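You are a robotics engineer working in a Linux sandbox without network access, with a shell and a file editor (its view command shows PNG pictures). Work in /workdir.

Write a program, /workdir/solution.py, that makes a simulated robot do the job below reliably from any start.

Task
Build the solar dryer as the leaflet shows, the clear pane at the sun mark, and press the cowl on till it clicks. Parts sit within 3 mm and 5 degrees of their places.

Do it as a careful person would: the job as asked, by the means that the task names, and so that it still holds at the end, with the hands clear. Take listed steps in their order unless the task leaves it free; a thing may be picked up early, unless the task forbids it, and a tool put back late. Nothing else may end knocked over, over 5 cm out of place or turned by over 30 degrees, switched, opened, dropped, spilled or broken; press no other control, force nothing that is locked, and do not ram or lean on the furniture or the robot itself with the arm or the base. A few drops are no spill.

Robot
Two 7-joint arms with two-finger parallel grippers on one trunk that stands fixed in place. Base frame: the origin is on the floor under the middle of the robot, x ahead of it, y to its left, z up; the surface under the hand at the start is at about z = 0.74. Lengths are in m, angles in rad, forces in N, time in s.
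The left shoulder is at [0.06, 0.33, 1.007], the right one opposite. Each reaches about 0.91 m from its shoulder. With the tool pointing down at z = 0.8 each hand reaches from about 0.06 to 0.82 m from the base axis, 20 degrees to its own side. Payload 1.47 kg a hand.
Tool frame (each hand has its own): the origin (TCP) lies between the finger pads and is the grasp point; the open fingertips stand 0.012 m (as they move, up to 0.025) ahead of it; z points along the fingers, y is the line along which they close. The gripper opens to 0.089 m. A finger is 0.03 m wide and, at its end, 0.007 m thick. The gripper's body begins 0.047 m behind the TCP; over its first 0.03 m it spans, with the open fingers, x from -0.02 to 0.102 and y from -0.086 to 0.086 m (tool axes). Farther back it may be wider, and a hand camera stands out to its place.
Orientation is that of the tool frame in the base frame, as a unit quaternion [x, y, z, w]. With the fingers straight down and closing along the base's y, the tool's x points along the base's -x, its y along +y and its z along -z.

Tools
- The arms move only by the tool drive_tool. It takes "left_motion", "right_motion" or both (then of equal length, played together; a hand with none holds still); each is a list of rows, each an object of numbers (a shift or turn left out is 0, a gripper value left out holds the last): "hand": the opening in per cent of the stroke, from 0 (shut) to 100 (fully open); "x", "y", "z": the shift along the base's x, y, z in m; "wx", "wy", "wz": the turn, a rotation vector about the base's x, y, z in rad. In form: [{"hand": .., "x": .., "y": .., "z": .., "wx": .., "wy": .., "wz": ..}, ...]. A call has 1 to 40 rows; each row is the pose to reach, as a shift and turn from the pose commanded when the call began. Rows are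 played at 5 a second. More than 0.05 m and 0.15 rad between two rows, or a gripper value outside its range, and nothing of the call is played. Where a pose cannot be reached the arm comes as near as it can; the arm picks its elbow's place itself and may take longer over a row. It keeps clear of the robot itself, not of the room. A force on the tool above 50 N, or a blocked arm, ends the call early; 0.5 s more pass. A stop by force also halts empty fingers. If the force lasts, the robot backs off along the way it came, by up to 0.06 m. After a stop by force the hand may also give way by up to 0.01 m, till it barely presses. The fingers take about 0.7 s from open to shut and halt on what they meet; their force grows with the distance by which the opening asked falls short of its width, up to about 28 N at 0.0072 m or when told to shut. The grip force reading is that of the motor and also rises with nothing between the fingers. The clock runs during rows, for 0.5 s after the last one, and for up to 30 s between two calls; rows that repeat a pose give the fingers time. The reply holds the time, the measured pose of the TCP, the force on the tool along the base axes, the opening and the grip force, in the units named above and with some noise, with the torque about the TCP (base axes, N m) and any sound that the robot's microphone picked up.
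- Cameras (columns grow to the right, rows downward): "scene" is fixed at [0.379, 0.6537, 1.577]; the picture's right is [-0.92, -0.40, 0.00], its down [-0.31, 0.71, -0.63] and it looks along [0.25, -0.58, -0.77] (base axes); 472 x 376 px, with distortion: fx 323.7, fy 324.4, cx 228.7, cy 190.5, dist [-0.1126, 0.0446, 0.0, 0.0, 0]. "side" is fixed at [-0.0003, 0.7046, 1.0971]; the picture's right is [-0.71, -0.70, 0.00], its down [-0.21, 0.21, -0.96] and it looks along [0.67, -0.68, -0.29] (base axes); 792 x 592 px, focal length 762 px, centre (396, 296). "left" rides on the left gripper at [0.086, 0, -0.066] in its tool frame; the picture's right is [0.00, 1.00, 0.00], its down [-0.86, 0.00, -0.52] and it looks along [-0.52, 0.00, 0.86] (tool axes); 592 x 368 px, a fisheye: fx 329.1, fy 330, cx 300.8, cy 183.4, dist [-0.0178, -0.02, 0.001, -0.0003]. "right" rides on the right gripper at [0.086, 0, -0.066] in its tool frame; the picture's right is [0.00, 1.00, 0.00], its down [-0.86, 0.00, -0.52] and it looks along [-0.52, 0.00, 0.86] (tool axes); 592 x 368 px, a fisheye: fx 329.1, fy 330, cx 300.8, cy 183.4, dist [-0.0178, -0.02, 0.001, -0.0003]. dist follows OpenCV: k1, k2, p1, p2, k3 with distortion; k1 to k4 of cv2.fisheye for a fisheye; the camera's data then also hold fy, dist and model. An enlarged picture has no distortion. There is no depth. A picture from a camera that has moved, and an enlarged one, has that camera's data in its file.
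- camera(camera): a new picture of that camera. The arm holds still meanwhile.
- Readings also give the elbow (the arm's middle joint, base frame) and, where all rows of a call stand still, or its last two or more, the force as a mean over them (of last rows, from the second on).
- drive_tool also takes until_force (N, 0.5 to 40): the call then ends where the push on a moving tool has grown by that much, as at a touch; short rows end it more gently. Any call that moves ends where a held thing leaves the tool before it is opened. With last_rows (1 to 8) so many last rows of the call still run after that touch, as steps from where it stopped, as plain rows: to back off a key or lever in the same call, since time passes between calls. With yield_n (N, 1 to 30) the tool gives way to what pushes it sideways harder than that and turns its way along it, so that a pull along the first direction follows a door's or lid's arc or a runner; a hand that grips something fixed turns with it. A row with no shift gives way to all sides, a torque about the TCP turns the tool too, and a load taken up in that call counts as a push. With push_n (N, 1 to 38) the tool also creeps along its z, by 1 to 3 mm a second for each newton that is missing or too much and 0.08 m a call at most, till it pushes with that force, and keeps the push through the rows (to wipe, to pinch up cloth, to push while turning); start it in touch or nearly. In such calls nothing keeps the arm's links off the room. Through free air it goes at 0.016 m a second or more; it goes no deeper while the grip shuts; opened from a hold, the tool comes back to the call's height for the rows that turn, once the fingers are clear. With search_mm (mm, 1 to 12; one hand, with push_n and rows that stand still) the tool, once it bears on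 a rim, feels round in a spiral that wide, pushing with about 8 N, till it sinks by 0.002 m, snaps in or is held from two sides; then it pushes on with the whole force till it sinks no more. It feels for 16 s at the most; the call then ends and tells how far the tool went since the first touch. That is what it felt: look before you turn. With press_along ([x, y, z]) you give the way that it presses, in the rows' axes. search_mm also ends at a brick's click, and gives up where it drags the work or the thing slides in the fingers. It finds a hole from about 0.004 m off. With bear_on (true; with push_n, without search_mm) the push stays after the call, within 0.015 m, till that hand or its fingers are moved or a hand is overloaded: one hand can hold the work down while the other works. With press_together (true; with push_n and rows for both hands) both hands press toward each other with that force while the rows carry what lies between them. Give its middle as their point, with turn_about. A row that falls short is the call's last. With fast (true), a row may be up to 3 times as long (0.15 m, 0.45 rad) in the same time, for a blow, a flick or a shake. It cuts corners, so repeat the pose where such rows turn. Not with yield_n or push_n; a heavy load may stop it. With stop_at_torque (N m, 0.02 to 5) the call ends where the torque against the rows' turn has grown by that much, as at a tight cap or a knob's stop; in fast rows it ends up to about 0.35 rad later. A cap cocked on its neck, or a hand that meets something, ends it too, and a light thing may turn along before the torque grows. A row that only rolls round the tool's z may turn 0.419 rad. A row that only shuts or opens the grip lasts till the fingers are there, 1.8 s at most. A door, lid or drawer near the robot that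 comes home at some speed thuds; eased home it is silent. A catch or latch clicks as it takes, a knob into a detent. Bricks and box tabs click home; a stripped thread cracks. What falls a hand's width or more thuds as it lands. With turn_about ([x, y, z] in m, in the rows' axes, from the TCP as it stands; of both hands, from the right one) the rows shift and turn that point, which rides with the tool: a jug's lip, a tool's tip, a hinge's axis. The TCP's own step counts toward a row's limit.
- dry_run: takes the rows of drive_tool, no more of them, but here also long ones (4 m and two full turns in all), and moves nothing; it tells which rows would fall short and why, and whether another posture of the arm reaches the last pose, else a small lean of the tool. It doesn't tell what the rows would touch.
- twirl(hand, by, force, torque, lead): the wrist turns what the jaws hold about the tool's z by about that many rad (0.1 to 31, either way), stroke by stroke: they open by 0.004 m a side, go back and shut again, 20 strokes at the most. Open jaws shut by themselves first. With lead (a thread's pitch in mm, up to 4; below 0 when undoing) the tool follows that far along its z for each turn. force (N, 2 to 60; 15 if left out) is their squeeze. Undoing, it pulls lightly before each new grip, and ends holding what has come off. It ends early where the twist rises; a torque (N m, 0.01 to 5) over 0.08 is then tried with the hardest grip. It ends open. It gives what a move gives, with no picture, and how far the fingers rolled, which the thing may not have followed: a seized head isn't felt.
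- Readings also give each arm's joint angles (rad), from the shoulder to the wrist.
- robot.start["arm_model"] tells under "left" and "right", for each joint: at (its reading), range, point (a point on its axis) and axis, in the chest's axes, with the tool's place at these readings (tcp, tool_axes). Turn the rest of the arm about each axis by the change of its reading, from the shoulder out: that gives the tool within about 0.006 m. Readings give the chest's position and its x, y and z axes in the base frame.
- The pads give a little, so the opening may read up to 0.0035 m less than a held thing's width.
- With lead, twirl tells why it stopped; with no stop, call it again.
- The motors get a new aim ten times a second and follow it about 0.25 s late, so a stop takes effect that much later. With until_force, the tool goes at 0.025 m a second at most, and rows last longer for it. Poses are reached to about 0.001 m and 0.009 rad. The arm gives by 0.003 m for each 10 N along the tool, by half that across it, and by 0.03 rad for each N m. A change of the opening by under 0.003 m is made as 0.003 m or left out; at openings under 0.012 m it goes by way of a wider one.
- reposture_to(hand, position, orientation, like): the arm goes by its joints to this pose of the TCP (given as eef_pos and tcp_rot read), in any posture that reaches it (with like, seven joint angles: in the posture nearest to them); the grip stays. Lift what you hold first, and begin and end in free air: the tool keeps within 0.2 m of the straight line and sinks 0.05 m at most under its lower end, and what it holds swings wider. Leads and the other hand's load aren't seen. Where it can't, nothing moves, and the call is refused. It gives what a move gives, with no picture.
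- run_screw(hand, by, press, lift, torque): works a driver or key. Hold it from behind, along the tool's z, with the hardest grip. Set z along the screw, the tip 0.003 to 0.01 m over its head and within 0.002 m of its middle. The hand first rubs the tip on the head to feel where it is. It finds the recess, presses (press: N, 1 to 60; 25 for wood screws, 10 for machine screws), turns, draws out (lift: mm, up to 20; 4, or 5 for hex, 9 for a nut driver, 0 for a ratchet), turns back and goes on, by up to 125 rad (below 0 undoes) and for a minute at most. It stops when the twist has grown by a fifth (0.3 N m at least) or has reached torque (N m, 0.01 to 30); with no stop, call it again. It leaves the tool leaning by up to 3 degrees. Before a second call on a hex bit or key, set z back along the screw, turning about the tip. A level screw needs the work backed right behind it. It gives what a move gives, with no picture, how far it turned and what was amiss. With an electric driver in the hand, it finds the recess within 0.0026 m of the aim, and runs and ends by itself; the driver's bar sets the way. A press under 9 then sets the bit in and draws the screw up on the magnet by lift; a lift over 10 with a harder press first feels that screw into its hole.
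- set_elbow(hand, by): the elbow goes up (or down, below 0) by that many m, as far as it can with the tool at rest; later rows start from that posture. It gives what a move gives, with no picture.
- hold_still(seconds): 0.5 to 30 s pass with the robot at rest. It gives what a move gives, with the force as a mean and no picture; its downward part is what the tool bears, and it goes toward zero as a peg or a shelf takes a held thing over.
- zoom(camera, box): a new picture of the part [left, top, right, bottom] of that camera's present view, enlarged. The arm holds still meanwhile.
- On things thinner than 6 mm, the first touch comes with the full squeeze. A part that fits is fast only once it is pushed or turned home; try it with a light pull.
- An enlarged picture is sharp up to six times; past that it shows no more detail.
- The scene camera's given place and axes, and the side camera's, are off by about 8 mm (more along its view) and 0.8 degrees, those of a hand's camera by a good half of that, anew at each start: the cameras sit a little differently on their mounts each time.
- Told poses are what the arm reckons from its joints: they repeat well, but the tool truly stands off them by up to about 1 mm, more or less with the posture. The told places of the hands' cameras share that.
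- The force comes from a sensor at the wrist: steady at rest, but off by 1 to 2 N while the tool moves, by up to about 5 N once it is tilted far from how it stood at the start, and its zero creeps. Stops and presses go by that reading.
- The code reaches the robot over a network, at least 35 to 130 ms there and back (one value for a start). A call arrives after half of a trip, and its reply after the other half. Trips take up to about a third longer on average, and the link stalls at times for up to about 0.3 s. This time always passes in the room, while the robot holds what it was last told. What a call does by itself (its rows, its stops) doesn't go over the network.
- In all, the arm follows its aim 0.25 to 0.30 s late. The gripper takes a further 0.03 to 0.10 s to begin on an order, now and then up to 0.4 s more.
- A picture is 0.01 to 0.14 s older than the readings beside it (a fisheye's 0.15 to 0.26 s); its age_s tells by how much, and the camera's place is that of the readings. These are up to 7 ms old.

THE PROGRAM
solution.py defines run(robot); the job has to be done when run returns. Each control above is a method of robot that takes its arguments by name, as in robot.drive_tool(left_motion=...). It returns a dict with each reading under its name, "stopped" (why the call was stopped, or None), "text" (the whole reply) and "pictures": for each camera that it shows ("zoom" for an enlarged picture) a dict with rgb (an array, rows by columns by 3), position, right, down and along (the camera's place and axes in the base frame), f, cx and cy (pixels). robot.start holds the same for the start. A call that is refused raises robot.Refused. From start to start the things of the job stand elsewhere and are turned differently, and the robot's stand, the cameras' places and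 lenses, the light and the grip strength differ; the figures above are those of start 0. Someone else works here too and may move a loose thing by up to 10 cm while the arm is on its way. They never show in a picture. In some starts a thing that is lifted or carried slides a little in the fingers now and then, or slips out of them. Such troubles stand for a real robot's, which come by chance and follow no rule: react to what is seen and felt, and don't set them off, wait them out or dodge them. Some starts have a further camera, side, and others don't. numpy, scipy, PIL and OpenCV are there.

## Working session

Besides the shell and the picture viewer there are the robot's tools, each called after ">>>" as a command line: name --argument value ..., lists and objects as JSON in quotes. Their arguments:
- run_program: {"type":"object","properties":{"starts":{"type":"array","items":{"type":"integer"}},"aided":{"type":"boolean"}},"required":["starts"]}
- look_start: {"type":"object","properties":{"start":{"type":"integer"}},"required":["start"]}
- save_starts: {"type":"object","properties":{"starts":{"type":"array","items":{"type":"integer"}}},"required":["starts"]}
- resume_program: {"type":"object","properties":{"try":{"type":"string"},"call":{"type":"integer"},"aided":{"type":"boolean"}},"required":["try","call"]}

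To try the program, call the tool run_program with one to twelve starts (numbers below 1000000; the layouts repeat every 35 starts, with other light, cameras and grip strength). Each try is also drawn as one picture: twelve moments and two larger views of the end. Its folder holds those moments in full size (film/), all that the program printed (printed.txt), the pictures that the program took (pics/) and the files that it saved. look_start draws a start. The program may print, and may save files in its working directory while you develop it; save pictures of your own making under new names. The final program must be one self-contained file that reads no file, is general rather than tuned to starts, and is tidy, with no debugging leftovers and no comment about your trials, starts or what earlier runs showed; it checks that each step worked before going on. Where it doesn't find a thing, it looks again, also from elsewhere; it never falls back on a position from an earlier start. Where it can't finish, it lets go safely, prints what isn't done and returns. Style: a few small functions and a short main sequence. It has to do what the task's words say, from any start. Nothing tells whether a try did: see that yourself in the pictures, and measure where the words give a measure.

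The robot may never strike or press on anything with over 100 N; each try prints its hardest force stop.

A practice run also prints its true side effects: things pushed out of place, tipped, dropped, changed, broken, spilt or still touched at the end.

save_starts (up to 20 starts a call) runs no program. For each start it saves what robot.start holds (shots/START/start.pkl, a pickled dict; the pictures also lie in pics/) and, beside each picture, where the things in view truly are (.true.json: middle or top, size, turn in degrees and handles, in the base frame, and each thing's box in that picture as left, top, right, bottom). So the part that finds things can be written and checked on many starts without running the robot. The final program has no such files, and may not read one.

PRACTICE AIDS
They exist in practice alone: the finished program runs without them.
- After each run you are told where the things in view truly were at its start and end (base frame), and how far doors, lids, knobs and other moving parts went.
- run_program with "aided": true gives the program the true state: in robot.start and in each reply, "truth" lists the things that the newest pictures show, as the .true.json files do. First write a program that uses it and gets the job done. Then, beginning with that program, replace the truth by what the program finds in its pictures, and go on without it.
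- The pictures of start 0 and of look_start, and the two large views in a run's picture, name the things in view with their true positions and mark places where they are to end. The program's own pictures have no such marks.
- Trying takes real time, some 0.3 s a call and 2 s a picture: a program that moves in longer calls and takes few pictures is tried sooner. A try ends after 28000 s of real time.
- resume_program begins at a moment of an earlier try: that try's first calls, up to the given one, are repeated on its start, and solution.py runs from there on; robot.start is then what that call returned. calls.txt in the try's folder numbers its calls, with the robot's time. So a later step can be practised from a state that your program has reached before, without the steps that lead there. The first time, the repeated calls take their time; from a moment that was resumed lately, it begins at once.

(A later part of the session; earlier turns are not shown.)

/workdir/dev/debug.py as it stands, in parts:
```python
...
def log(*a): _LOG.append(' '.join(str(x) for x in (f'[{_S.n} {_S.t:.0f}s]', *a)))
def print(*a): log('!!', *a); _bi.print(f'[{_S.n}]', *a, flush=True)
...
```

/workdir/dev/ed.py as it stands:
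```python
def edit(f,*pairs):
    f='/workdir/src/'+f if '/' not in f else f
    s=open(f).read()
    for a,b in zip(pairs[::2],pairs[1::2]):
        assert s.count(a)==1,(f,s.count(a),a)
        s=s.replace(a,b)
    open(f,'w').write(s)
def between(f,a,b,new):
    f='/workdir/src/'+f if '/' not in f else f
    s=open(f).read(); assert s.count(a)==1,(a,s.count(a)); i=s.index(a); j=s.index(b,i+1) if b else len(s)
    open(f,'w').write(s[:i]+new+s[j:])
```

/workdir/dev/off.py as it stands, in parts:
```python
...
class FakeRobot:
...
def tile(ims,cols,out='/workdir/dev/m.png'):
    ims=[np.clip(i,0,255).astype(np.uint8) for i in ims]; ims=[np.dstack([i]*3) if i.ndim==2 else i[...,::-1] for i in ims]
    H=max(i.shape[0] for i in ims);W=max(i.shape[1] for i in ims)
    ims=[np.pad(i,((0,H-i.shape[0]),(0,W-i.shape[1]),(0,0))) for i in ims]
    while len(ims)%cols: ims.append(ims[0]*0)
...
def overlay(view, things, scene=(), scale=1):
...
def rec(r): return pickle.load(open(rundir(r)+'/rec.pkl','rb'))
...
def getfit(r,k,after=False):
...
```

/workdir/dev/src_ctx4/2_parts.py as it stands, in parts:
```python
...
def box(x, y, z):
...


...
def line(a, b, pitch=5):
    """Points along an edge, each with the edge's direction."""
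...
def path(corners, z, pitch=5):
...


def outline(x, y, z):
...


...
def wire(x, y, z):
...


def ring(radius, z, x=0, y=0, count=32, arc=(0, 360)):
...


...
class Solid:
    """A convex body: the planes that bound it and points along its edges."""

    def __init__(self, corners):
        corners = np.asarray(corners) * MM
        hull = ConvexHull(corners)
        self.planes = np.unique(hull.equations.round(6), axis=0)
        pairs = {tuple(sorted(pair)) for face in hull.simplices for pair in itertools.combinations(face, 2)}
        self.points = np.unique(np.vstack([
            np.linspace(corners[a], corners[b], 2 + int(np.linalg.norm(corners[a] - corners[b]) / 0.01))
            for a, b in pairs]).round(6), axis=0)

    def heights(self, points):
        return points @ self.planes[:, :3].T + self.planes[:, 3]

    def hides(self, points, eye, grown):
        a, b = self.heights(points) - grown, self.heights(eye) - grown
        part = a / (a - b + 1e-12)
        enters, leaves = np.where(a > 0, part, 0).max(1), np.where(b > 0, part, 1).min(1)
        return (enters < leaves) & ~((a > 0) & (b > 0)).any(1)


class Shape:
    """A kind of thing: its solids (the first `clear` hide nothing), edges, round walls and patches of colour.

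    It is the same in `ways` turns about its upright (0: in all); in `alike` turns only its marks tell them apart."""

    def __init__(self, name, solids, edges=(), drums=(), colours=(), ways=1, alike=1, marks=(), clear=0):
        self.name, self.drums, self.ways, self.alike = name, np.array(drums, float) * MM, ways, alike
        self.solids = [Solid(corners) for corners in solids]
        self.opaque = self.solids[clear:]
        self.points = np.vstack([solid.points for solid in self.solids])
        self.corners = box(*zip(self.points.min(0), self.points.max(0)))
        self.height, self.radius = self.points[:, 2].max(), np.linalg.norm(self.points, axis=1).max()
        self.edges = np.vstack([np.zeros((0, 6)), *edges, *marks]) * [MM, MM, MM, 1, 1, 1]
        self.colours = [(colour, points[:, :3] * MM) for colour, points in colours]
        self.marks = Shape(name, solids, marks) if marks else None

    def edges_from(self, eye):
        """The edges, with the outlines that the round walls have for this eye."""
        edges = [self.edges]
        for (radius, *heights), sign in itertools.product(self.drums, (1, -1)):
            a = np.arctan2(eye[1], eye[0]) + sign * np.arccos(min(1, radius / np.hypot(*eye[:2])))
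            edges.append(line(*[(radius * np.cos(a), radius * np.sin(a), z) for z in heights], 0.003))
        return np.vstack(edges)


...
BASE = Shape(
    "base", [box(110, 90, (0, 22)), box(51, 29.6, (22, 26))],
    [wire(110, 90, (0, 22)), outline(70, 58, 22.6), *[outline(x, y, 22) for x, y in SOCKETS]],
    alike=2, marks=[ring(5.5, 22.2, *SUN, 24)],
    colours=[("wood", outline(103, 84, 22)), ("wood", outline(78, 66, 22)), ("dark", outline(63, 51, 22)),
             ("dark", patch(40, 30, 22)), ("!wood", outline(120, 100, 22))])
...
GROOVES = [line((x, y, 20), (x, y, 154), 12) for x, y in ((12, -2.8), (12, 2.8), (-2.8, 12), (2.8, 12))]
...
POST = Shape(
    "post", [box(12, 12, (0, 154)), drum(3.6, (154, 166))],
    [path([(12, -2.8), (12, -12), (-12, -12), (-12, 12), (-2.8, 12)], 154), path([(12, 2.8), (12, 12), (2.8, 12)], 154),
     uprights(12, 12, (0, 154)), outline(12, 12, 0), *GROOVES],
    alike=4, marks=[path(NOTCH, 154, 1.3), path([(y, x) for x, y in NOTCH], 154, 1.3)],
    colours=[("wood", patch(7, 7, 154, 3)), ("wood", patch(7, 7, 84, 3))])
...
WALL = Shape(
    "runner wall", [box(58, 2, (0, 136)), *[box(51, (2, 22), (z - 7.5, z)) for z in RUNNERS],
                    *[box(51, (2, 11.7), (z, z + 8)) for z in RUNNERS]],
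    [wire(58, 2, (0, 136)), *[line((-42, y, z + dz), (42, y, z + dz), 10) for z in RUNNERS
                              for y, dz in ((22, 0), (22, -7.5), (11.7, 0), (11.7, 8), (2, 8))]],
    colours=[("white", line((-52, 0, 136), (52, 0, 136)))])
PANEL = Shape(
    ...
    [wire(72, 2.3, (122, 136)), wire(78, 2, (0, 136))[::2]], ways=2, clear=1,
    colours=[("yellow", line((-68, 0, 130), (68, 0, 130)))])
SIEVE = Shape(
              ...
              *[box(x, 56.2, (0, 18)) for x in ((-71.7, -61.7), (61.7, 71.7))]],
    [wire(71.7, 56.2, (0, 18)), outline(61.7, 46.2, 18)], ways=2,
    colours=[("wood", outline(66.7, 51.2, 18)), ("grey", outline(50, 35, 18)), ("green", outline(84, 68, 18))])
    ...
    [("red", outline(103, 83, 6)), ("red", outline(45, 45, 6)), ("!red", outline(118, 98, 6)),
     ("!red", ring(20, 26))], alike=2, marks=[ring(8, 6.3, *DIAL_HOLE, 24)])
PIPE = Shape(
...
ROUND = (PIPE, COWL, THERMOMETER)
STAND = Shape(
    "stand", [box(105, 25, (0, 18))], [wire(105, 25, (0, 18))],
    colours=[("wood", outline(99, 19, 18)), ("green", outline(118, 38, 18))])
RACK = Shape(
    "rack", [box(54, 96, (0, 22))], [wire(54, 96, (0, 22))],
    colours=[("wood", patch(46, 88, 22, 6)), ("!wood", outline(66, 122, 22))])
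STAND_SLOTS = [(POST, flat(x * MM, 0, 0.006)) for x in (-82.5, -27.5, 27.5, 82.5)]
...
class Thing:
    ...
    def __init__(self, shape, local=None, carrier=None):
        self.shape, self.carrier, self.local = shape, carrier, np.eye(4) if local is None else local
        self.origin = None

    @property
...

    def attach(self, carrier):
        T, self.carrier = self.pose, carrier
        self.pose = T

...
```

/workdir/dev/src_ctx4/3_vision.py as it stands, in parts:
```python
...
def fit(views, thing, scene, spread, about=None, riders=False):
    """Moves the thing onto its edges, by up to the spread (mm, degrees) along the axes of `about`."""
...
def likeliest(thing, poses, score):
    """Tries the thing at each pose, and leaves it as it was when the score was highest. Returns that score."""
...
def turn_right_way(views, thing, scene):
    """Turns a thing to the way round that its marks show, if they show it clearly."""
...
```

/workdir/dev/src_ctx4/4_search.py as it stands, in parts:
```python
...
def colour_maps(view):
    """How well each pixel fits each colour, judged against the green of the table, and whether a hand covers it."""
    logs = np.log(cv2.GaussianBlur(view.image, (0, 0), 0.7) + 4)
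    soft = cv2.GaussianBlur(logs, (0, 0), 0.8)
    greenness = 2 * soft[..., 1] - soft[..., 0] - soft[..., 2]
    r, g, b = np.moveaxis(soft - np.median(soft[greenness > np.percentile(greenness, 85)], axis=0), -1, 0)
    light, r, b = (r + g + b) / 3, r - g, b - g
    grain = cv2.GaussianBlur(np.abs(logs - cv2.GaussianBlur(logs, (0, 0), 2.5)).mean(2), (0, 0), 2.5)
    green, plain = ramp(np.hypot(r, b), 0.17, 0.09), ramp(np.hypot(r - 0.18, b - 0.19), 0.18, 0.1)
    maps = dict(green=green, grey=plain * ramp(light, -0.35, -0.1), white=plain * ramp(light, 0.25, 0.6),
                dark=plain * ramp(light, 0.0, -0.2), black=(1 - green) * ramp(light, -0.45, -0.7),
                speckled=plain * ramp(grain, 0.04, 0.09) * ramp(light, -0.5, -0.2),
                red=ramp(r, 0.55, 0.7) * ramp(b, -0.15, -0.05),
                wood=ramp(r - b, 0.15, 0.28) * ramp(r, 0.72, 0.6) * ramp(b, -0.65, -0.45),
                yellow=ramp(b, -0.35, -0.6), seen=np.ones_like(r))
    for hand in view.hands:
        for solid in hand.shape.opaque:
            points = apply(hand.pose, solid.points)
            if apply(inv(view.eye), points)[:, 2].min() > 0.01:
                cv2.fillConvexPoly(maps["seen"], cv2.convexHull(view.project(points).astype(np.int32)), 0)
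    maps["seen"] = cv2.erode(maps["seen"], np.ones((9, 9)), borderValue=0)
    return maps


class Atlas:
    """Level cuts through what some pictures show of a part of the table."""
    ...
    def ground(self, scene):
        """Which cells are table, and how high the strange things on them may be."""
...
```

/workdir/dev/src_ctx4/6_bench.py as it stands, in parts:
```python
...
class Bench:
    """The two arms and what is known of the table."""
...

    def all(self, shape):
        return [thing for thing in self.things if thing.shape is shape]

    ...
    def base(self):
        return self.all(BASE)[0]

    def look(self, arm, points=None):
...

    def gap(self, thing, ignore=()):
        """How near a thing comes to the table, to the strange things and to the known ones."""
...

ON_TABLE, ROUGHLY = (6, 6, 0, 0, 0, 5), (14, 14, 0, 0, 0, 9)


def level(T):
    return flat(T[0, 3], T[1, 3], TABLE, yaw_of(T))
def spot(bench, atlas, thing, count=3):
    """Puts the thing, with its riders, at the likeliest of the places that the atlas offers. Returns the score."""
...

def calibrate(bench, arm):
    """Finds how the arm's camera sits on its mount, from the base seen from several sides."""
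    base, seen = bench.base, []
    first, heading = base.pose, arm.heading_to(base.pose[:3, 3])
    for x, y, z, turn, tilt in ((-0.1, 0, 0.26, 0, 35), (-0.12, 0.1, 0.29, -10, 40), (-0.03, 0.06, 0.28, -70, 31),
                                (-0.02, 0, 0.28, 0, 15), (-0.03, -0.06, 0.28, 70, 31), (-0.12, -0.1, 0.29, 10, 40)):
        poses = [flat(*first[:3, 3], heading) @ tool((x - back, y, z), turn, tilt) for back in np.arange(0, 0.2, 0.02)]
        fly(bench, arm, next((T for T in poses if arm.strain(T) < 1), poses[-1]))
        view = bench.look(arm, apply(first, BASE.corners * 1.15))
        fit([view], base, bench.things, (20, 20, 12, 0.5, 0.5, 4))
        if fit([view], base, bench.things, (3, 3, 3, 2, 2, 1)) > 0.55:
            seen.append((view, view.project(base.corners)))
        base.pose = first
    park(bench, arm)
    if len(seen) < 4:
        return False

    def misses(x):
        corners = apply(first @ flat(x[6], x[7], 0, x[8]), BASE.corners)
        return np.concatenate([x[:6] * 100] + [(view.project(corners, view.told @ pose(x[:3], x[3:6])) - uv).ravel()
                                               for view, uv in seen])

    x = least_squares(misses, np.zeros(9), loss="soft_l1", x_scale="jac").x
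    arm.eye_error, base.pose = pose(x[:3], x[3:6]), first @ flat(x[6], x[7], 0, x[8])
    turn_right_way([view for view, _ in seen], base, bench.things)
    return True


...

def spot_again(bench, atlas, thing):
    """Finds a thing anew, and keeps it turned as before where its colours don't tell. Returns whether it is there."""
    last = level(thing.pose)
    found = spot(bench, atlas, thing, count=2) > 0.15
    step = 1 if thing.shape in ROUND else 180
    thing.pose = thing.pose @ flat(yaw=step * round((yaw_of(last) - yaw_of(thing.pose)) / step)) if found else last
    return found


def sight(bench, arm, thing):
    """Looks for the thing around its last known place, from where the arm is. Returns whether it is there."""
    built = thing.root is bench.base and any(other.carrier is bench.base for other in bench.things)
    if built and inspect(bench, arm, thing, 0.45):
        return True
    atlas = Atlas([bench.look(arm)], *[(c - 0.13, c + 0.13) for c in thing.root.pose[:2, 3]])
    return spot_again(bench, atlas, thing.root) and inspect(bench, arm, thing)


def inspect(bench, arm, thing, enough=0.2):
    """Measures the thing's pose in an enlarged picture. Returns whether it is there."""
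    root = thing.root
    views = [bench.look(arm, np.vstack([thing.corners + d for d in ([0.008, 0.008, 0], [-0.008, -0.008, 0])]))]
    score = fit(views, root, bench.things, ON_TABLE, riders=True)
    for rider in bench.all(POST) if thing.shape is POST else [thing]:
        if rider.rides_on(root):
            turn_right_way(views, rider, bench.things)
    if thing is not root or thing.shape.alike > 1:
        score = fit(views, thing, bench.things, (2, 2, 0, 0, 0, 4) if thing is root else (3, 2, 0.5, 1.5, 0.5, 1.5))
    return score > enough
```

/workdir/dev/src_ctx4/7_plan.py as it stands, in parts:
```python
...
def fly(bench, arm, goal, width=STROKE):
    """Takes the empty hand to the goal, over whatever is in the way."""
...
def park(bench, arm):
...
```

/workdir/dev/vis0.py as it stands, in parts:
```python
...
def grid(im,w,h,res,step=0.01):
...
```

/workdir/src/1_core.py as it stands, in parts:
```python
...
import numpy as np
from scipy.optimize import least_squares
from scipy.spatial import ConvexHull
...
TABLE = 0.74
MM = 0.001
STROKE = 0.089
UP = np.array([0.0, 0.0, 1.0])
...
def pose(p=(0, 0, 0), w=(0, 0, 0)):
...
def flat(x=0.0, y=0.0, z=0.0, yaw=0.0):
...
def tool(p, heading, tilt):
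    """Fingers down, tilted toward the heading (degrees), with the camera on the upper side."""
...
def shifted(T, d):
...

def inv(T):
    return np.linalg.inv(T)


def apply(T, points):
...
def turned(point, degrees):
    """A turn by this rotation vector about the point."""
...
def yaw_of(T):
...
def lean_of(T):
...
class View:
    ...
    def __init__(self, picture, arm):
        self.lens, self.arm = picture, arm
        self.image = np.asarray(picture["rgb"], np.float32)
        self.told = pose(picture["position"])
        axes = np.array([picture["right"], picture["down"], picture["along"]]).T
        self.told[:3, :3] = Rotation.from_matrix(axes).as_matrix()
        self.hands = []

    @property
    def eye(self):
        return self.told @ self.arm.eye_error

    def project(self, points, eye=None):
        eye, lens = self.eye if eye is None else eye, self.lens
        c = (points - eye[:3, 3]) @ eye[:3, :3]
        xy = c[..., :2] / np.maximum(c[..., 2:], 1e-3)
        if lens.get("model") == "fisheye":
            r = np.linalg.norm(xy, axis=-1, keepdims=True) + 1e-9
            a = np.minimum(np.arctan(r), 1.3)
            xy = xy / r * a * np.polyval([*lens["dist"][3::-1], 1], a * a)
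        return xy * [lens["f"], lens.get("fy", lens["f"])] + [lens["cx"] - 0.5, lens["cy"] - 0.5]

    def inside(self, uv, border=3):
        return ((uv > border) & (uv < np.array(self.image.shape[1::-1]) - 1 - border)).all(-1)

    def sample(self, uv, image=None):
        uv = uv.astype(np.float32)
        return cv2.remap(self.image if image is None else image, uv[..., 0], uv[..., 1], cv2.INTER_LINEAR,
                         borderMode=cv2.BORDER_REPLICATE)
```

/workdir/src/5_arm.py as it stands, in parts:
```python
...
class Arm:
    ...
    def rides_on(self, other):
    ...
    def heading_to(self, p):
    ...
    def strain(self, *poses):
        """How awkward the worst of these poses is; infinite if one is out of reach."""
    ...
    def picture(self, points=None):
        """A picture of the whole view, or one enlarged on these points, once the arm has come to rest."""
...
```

```bash
cd /workdir && python - <<'E'
import sys; sys.path.insert(0,'dev')
from ed import *
edit('1_core.py','''def inv(T):''','''def backed(T, by):
    """A tool pose taken back from a grip: as steeply upward as the fingers can slide off."""
    way = UP - T[:3, 1] * T[2, 1]
    return shifted(T, by * way / np.linalg.norm(way))


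def inv(T):''','''    def sample(self, uv, image=None):''','''    def paint(self, canvas, points, value):
        """Fills what a convex body covers in the picture."""
        if apply(inv(self.eye), points)[:, 2].min() > 0.01:
            cv2.fillConvexPoly(canvas, cv2.convexHull(self.project(points).astype(np.int32)), value)

    def sample(self, uv, image=None):''')
edit('2_parts.py',
'''    """A convex body: the planes that bound it and points along its edges."""

    def __init__(self, corners):
        corners = np.asarray(corners) * MM
''','''    """A convex body: its tint, the planes that bound it and points along its edges."""

    def __init__(self, corners, tint):
        corners, self.tint = np.asarray(corners) * MM, tint
''',
'''    It is the same in `ways` turns about its upright (0: in all); in `alike` turns only its marks tell them apart."""

    def __init__(self, name, solids, edges=(), drums=(), colours=(), ways=1, alike=1, marks=(), clear=0):
        self.name, self.drums, self.ways, self.alike = name, np.array(drums, float) * MM, ways, alike
        self.solids = [Solid(corners) for corners in solids]
        self.opaque = self.solids[clear:]
''','''    It is the same in `ways` turns about its upright (0: in all); in `alike` turns only its marks tell them apart.
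    The tints are those of the first solid and of the others."""

    def __init__(self, name, solids, edges=(), drums=(), colours=(), tints=("plain",), ways=1, alike=1, marks=(),
                 clear=0):
        self.name, self.drums, self.ways, self.alike = name, np.array(drums, float) * MM, ways, alike
        self.solids = [Solid(corners, tints[-1 if k else 0]) for k, corners in enumerate(solids)]
        self.opaque, self.middle = self.solids[clear:], np.mean(solids[0], axis=0) * MM
''',
'for z in heights], 0.003))','for z in heights], 0.002))',
'''    "base", [box(110, 90, (0, 22)), box(51, 29.6, (22, 26))],''','''    "base", [box(110, 90, (0, 22)), box(70, 58, (21, 22.3)), box(51, 29.6, (22, 26))],''',
'''    alike=2, marks=[ring(5.5''','''    tints=("wood", "plain"), alike=2, marks=[ring(5.5''',
'''outline(12, 12, 0), *GROOVES],
    alike=4,''','''outline(12, 12, 0), *GROOVES], [(3.9, 154, 163)],
    tints=("wood",), alike=4,''',
'''    colours=[("white", line((-52, 0, 136), (52, 0, 136)))])''','''    colours=[("white", line((-52, 0, 136), (52, 0, 136)))], tints=("plain", "wood"))''',
'''    colours=[("yellow", line((-68, 0, 130), (68, 0, 130)))])''','''    colours=[("yellow", line((-68, 0, 130), (68, 0, 130)))], tints=("yellow",))''',
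'''outline(61.7, 46.2, 18)], ways=2,''','''outline(61.7, 46.2, 18)], ways=2, tints=("plain", "wood"),''',
'''("!red", ring(20, 26))], alike=2,''','''("!red", ring(20, 26))], tints=("red",), alike=2,''',
'''[wire(105, 25, (0, 18))],
''','''[wire(105, 25, (0, 18))], tints=("wood",),
''','''[wire(54, 96, (0, 22))],
''','''[wire(54, 96, (0, 22))], tints=("wood",),
''',
'''        self.origin = None
''','''        self.origin = self.grip = None
        self.lost = False
''',
'''    def attach(self, carrier):''','''    @property
    def middle(self):
        return apply(self.pose, self.shape.middle)

    @property
    def stands(self):
        """Whether it is upright on the table."""
        return lean_of(self.pose) < 3 and abs(self.pose[2, 3] - TABLE) < 0.003

    def attach(self, carrier):''')
edit('4_search.py','''    for hand in view.hands:
        for solid in hand.shape.opaque:
            points = apply(hand.pose, solid.points)
            if apply(inv(view.eye), points)[:, 2].min() > 0.01:
                cv2.fillConvexPoly(maps["seen"], cv2.convexHull(view.project(points).astype(np.int32)), 0)
''','''    maps["plain"] = 1 - np.max([maps[colour] for colour in ("green", "red", "wood", "yellow")], axis=0)
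    for hand in view.hands:
        for solid in hand.shape.opaque:
            view.paint(maps["seen"], apply(hand.pose, solid.points), 0)
''')
edit('1_core.py','from scipy.optimize import','from scipy.ndimage import map_coordinates\nfrom scipy.optimize import')
E
cat > src/6_fallen.py <<'E'


# ---------------------------------------------------------------- finding a part that may lie in any way

VOXEL = 0.008
SPACE = np.stack(np.meshgrid(np.arange(0.26, 1.02, VOXEL), np.arange(-0.76, 0.68, VOXEL),
                             np.arange(TABLE, TABLE + 0.25, VOXEL), indexing="ij"), -1).astype(np.float32)


def unexplained(bench, view, others, tint):
    """How well each pixel fits the tint, and less so where something known shows it. Also which pixels count."""
    maps, expected = colour_maps(view), np.ones(view.image.shape[:2], np.float32)
    view.paint(expected, bench.atlas.grid[bench.table], 0)
    for other in sorted(others, key=lambda other: other.middle[2]):
        for solid in other.shape.opaque:
            view.paint(expected, apply(other.pose, solid.points), float(solid.tint == tint))
    return maps[tint] * (1 - 0.65 * cv2.dilate(expected, np.ones((5, 5)))), maps["seen"]


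def traces(bench, views, others, tint):
    """How much each voxel over the table looks as if something new of this tint were there."""
    columns, logs, seen = SPACE.reshape(-1, *SPACE.shape[2:]), -1.0, 0.5
    for view in views:
        uv = view.project(columns)
        fits, counts = (view.sample(uv, image) for image in unexplained(bench, view, others, tint))
        logs, seen = logs + counts * np.log(fits + 0.1), seen + counts
    cells = bench.atlas.cells(columns[:, 0])
    strange = columns[..., 2] - TABLE < bench.heights[cells][:, None]
    volume = np.exp(logs / seen) * bench.table[cells][:, None] / (1 + strange)
    for other in others:
        near = np.linalg.norm(columns[:, 0, :2] - other.pose[:2, 3], axis=1) < other.shape.radius
        points = apply(inv(other.pose), columns[near])
        inside = np.any([solid.heights(points).max(-1) < -0.003 for solid in other.shape.solids], axis=0)
        volume[near] = np.where(inside, -0.3, volume[near])
    return volume.reshape(SPACE.shape[:3])


def hunt(bench, views, thing, count=1500):
    """Lets many copies of the thing settle into the traces. Returns the best poses that lie apart, with scores."""
    random, shape = np.random.default_rng(0), thing.shape
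    others, bodies = [other for other in bench.things if other is not thing], []
    for tint in {solid.tint for solid in shape.opaque}:
        points = np.vstack([0.85 * solid.points + 0.15 * solid.points.mean(0)
                            for solid in shape.opaque if solid.tint == tint])
        bodies.append((traces(bench, views, others, tint), random.permutation(points)[:60] - shape.middle))

    def score(turns, middles):
        fits = []
        for volume, points in bodies:
            placed = np.einsum("nij,kj->ink", turns.as_matrix(), points) + (middles - SPACE[0, 0, 0]).T[..., None]
            fits.append(map_coordinates(volume, placed / VOXEL, order=1, mode="grid-constant", cval=-0.3).mean(1))
        return np.prod(np.maximum(fits, 0), axis=0) ** (1 / len(fits))

    volume, points = bodies[0]
    weights = np.maximum(volume.ravel(), 0) ** 6
    turns = Rotation.from_euler("xz", np.c_[90 * random.integers(4, size=count), 360 * random.random(count)], True)
    middles = (random.choice(SPACE.reshape(-1, 3), count, p=weights / weights.sum())
               - turns.apply(random.choice(points, count)))
    scores = score(turns, middles)
    for scale in np.geomspace(1, 0.1, 80):
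        new_turns = Rotation.from_rotvec(scale * random.normal(size=(count, 3)) * [0.2, 0.2, 0.4]) * turns
        new_middles = middles + scale * random.normal(size=(count, 3)) * [0.02, 0.02, 0.01]
        new_scores = score(new_turns, new_middles)
        better = new_scores - 3 * new_middles[:, 2] > scores - 3 * middles[:, 2]
        turns[better], middles[better], scores[better] = new_turns[better], new_middles[better], new_scores[better]
    found = []
    for _ in range(5):
        best = scores.argmax()
        found.append((scores[best], pose(middles[best], turns[best].as_rotvec()) @ pose(-shape.middle)))
        scores[np.linalg.norm(middles - middles[best], axis=1) < 0.025] = 0
    return found
E
python - <<'E'
import scipy; print(scipy.__version__)
exec(open('dev/off.py').read())
f=rec('018_start8')['fits']
for i,x in enumerate(f):
    if len(x['views'])==6 and x['n']>42: print(i,x['n'],x['scene'][x['thing']][0],[v['n'] for v in x['views']])
for r in ['018_start7','018_start2','018_start6','016_start0']:
  try:
    for i,x in enumerate(rec(r)['fits']):
        if len(x['views'])==6 and x['n']>42: print(r,i,x['n'],x['scene'][x['thing']][0],[v['n'] for v in x['views']])
  except Exception as e: print(r,e)
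E
```

```text
1.16.1
139 244 post [59, 60, 61, 62, 63, 64]
140 244 post [59, 60, 61, 62, 63, 64]
018_start7 300 478 pipe [116, 117, 118, 119, 120, 121]
018_start7 301 478 pipe [116, 117, 118, 119, 120, 121]
018_start7 306 497 pipe [124, 125, 126, 127, 128, 129]
018_start7 307 497 pipe [124, 125, 126, 127, 128, 129]
018_start2 331 549 thermometer [130, 131, 132, 133, 134, 135]
018_start2 332 549 thermometer [130, 131, 132, 133, 134, 135]
018_start2 353 589 thermometer [146, 147, 148, 149, 150, 151]
018_start2 354 589 thermometer [146, 147, 148, 149, 150, 151]
018_start6 355 596 thermometer [138, 139, 140, 141, 142, 143]
018_start6 356 596 thermometer [138, 139, 140, 141, 142, 143]
018_start6 367 623 base [149, 150, 151, 152, 153, 154]
018_start6 368 623 base [149, 150, 151, 152, 153, 154]
018_start6 379 655 base [160, 161, 162, 163, 164, 165]
018_start6 380 655 base [160, 161, 162, 163, 164, 165]
016_start0 158 260 post [67, 68, 69, 70, 71, 72]
016_start0 159 260 post [67, 68, 69, 70, 71, 72]
016_start0 170 283 post [78, 79, 80, 81, 82, 83]
016_start0 171 283 post [78, 79, 80, 81, 82, 83]
```

```bash
cd /workdir && cat >> dev/off.py <<'E'
def getbench(r,k):
    f=getfit(r,k); b=Bench(FakeRobot(rec(r)['calls'][0][2])); b.things=f.scene; b.atlas=Atlas([]); g=rec(r).get('ground')
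    if g is None: g=Atlas(f.views).ground(f.scene)
    b.table,b.heights=g
    return b,f
def crop(view,thing,scene,half=70,scale=2,over=True):
    im=overlay(view,[thing] if over else [],scene,scale); c=view.project(thing.middle[None])[0]*scale
    return cv2.getRectSubPix(im,(2*half*scale,2*half*scale),tuple(float(x) for x in c))
def bestview(views,thing):
    return min(views,key=lambda v:np.linalg.norm(v.project(thing.middle[None])[0]-[296,150]))
E
cat > dev/t9.py <<'E'
# usage: t9.py RUN:fit ... : offline hunt on a recorded survey
exec(open('/workdir/dev/off.py').read())
ims=[]
for a in sys.argv[1:]:
    r,k=a.split(':'); b,f=getbench(r,int(k)); t=f.thing; t0=time.time()
    if t.shape is WALL or t.shape is POST: pass
    res=hunt(b,f.views,t); print(a,t.shape.name,f'{time.time()-t0:.1f}s')
    for i,(s,T) in enumerate(res):
        t.pose=T; m=t.middle; e=fit(f.views,t,b.things,(8,8,8,8,8,8),about=pose(t.middle))
        print(f'   {s:.2f} {e:.2f}',(m*1000).round(),f'lean {lean_of(T):.0f} ->',(t.middle*1000).round(),f'{lean_of(t.pose):.0f}')
        if i<3: ims.append(crop(bestview(f.views,t),t,b.things,half=50))
tile(ims,6)
E
python dev/t9.py 018_start7:300 018_start2:331 018_start6:355 016_start0:158
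```

```text
018_start7:300 pipe 1.5s
   0.74 0.65 [ 443. -337.  760.] lean 89 -> [ 442. -338.  758.] 92
   0.69 0.25 [737. -41. 930.] lean 147 -> [740. -40. 929.] 143
   0.65 0.26 [737. -16. 913.] lean 21 -> [741. -15. 909.] 25
   0.65 0.24 [728. -87. 946.] lean 64 -> [725. -91. 944.] 63
   0.65 0.32 [731. -64. 955.] lean 133 -> [733. -56. 960.] 127
018_start2:331 thermometer 1.5s
   0.81 0.33 [777. -48. 922.] lean 34 -> [777. -46. 921.] 38
   0.81 0.27 [800.  -7. 891.] lean 17 -> [795. -13. 892.] 15
   0.80 0.25 [796. -61. 909.] lean 101 -> [800. -61. 916.] 102
   0.77 0.19 [768. -48. 898.] lean 174 -> [759. -54. 901.] 178
   0.76 0.18 [796. -15. 861.] lean 162 -> [790. -22. 862.] 164
018_start6:355 thermometer 1.4s
   0.81 0.44 [ 477. -340.  747.] lean 164 -> [ 476. -341.  750.] 165
   0.77 0.24 [ 850. -107.  914.] lean 99 -> [846. -99. 917.] 98
   0.77 0.21 [ 844. -161.  836.] lean 26 -> [ 845. -165.  836.] 25
   0.76 0.25 [852. -57. 894.] lean 15 -> [857. -56. 894.] 12
   0.76 0.24 [825. -91. 929.] lean 30 -> [821. -86. 933.] 31
016_start0:158 post 1.5s
   0.75 0.42 [529. 198. 773.] lean 103 -> [519. 195. 770.] 99
   0.72 0.36 [497. 196. 766.] lean 78 -> [503. 197. 773.] 81
   0.67 0.41 [553. 206. 770.] lean 104 -> [553. 201. 777.] 99
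   0.59 0.13 [914. 414. 871.] lean 142 -> [911. 417. 870.] 144
   0.57 0.26 [504. 198. 818.] lean 149 -> [511. 195. 816.] 143
```

View /workdir/dev/m.png

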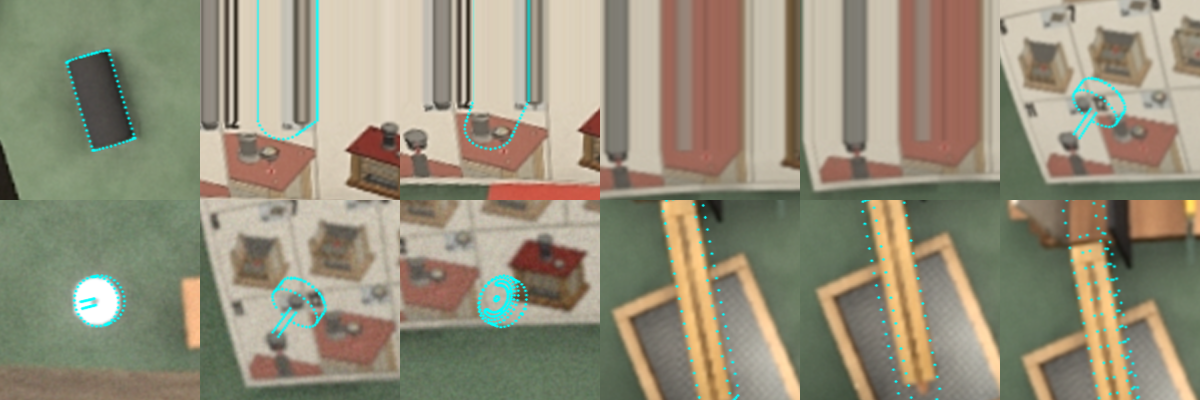

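```bash
cd /workdir && python - <<'E'
import sys; sys.path.insert(0,'dev')
from ed import *
edit('6_fallen.py','''    return maps[tint] * (1 - 0.65 * cv2.dilate(expected, np.ones((5, 5)))), maps["seen"]
''','''    tall = bench.heights > 0.07
    uv = view.project(np.linspace(0, 1, 40)[:, None, None] * bench.heights[tall, None] * UP + bench.atlas.grid[tall])
    expected[tuple(uv[view.inside(uv, 0)].astype(int).T[::-1])] = 1
    return maps[tint] * (1 - 0.65 * cv2.dilate(expected, np.ones((5, 5)))), maps["seen"]
''','''    cells = bench.atlas.cells(columns[:, 0])
    strange = columns[..., 2] - TABLE < bench.heights[cells][:, None]
    volume = np.exp(logs / seen) * bench.table[cells][:, None] / (1 + strange)
''','''    volume = np.exp(logs / seen) * bench.table[bench.atlas.cells(columns[:, 0])][:, None]
''')
open('src/6_fallen.py','a').write('''

def ways_to_lie(shape, T):
    """Poses that look much like T from afar."""
    middle, lean, yaw = apply(T, shape.middle), lean_of(T), np.degrees(np.arctan2(T[0, 2], -T[1, 2]))
    if shape in ROUND:
        ways = [(0, 0), (180, 0), (lean, yaw), *itertools.product((60, 90, 157), range(0, 360, 30))]
    else:
        ways = [(lean, yaw)] * (shape is POST)
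    poses = [flat(*middle, yaw) @ pose(w=(np.radians(lean), 0, 0)) @ pose(-shape.middle) for lean, yaw in ways]
    return poses if shape in ROUND else [T, *poses]


def fit_any_way(views, thing, scene, poses):
    """Fits the thing from each of the poses, and then turned over in the ways that look alike. Returns the score."""
    shape, reach = thing.shape, 20 if thing.shape is POST else 8

    def score(spread):
        return fit(views, thing, scene, spread, thing.pose @ pose(shape.middle)) - lean_of(thing.pose) / 8000

    likeliest(thing, poses, lambda: score((8, 8, reach, 9, 9, 9)))
    turns = [0] if shape in ROUND else range(0, 360, 360 // max(2, shape.alike))
    flips = [turned(shape.middle, (over, 0, 0)) @ flat(yaw=turn) for over in (0, 180) for turn in turns]
    best = likeliest(thing, thing.pose @ np.array(flips), lambda: score((3, 3, reach, 3, 3, 3)))
    turn_right_way(views, thing, scene)
    return best


def find_loose(bench, views, thing):
    """Finds a part wherever and however it lies. Returns whether it was found."""
    found = []
    for colour_score, T in hunt(bench, views, thing):
        thing.pose = T
        found.append((colour_score * fit(views, thing, bench.things, (8,) * 6, pose(thing.middle)), thing.pose))
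    poses = [T for _, T in sorted(found, key=lambda each: -each[0])]
    for _ in range(3):
        thing.pose = poses[0]
        near = [np.linalg.norm(apply(T, thing.shape.middle) - thing.middle) < thing.shape.radius / 2 for T in poses]
        arm, points = bench.nearest_arm(thing), thing.middle + box(1, 1, 0.2) * (0.6 * thing.shape.radius + 0.02)
        views = list(look_around(bench, arm, thing.middle * [1, 1, 1], points, STATIONS[2:5]))
        starts = [way for T in itertools.compress(poses, near) for way in ways_to_lie(thing.shape, T)]
        if fit_any_way(views, thing, bench.things, starts) > 0.36:
            thing.pose = level(thing.pose) if thing.stands else thing.pose
            return True
        poses = list(itertools.compress(poses, np.logical_not(near)))
        if not poses:
            break
    return False
''')
edit('6_bench.py','''    def all(self, shape):''','''    def nearest_arm(self, thing):
        return self.arms[int(thing.middle[1] < 0)]

    def all(self, shape):''',
'''def calibrate(bench, arm):''','''def look_around(bench, arm, middle, points, stations):
    """Enlarged pictures of these points, from stations about the middle."""
    park(bench, bench.other(arm))
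    for x, y, z, turn, tilt in stations:
        poses = [flat(*middle, arm.heading_to(middle)) @ tool((x - back, y, z + up), turn, tilt)
                 for up in (0, 0.05, 0.1) for back in (*np.arange(0, 0.2, 0.02), -0.04, -0.08)]
        for T in poses:
            if arm.strain(T) < 1 and (bench.heights is None or bench.gap(arm.hand(T, STROKE)) > 0.03):
                fly(bench, arm, T)
                yield bench.look(arm, points)
                break


def calibrate(bench, arm):''')
between('6_bench.py','''    base, seen = bench.base, []''','''        fit([view], base, bench.things, (20''','''    base, first, seen = bench.base, bench.base.pose, []
    for view in look_around(bench, arm, first[:3, 3], apply(first, BASE.corners * 1.15), STATIONS):
''')
edit('6_bench.py','''ON_TABLE, ROUGHLY = (6, 6, 0, 0, 0, 5), (14, 14, 0, 0, 0, 9)
''','''ON_TABLE, ROUGHLY = (6, 6, 0, 0, 0, 5), (14, 14, 0, 0, 0, 9)
STATIONS = ((-0.1, 0, 0.26, 0, 35), (-0.12, 0.1, 0.29, -10, 40), (-0.03, 0.06, 0.28, -70, 31),
            (-0.02, 0, 0.28, 0, 15), (-0.03, -0.06, 0.28, 70, 31), (-0.12, -0.1, 0.29, 10, 40))
''')
between('6_bench.py','def spot_again(',None,'''def spot_again(bench, atlas, thing):
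    """Finds an upright thing anew, and keeps it turned as before where its colours don't tell. Returns the score."""
    last, step = yaw_of(thing.pose), 1 if thing.shape in ROUND else 180
    score = spot(bench, atlas, thing, count=2)
    thing.pose = thing.pose @ flat(yaw=step * round((last - yaw_of(thing.pose)) / step))
    return score


def sight(bench, arm, thing):
    """Looks for the thing around its last known place, from where the arm is. Returns whether it is there."""
    root, last = thing.root, thing.root.pose
    built = root is bench.base and any(other.carrier is root for other in bench.things)
    if (built or not root.stands) and inspect(bench, arm, thing, 0.4):
        return True
    if root.stands:
        root.pose = last
        spot_again(bench, Atlas([bench.look(arm)], *[(c - 0.13, c + 0.13) for c in last[:2, 3]]), root)
        if inspect(bench, arm, thing):
            return True
    root.pose = last
    return False


def inspect(bench, arm, thing, enough=0.28):
    """Measures the thing's pose in an enlarged picture. Returns whether it is there."""
    root = thing.root
    views = [bench.look(arm, np.vstack([thing.corners + d for d in ([0.008, 0.008, 0], [-0.008, -0.008, 0])]))]
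    score = fit(views, root, bench.things, ON_TABLE, flat(*root.middle, yaw_of(root.pose)), riders=True)
    for rider in bench.all(POST) if thing.shape is POST else [thing]:
        if rider.rides_on(root):
            turn_right_way(views, rider, bench.things)
    if thing is not root:
        return fit(views, thing, bench.things, (3, 2, 0.5, 1.5, 0.5, 1.5)) > enough
    if thing.shape.marks:
        return fit(views, thing, bench.things, (2, 2, 0, 0, 0, 4), flat(*root.middle), riders=True) > enough
    return score > enough
''')
E
python dev/t9.py 018_start7:300 018_start2:331 018_start6:355 016_start0:158 | awk 'NR%6<4'
```

```text
018_start7:300 pipe 1.8s
   0.75 0.65 [ 443. -338.  759.] lean 78 -> [ 442. -338.  758.] 90
   0.40 0.32 [825. 115. 767.] lean 134 -> [821. 113. 768.] 134
   0.40 0.32 [ 782. -144.  801.] lean 23 -> [ 774. -145.  800.] 22
018_start2:331 thermometer 1.8s
   0.72 0.29 [ 511. -361.  750.] lean 164 -> [ 518. -362.  749.] 166
   0.66 0.22 [ 515. -359.  775.] lean 21 -> [ 522. -354.  768.] 22
   0.41 0.11 [ 494. -272.  973.] lean 23 -> [ 505. -270.  974.] 23
018_start6:355 thermometer 1.7s
   0.82 0.37 [ 476. -340.  748.] lean 153 -> [ 476. -340.  744.] 156
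   0.73 0.29 [ 477. -336.  773.] lean 16 -> [ 477. -338.  762.] 18
   0.38 0.28 [ 955. -277.  785.] lean 108 -> [ 954. -278.  787.] 108
016_start0:158 post 1.6s
   0.75 0.46 [529. 196. 772.] lean 105 -> [519. 191. 775.] 99
   0.73 0.40 [500. 194. 768.] lean 75 -> [505. 196. 765.] 80
   0.64 0.35 [475. 193. 764.] lean 82 -> [471. 199. 766.] 81
```

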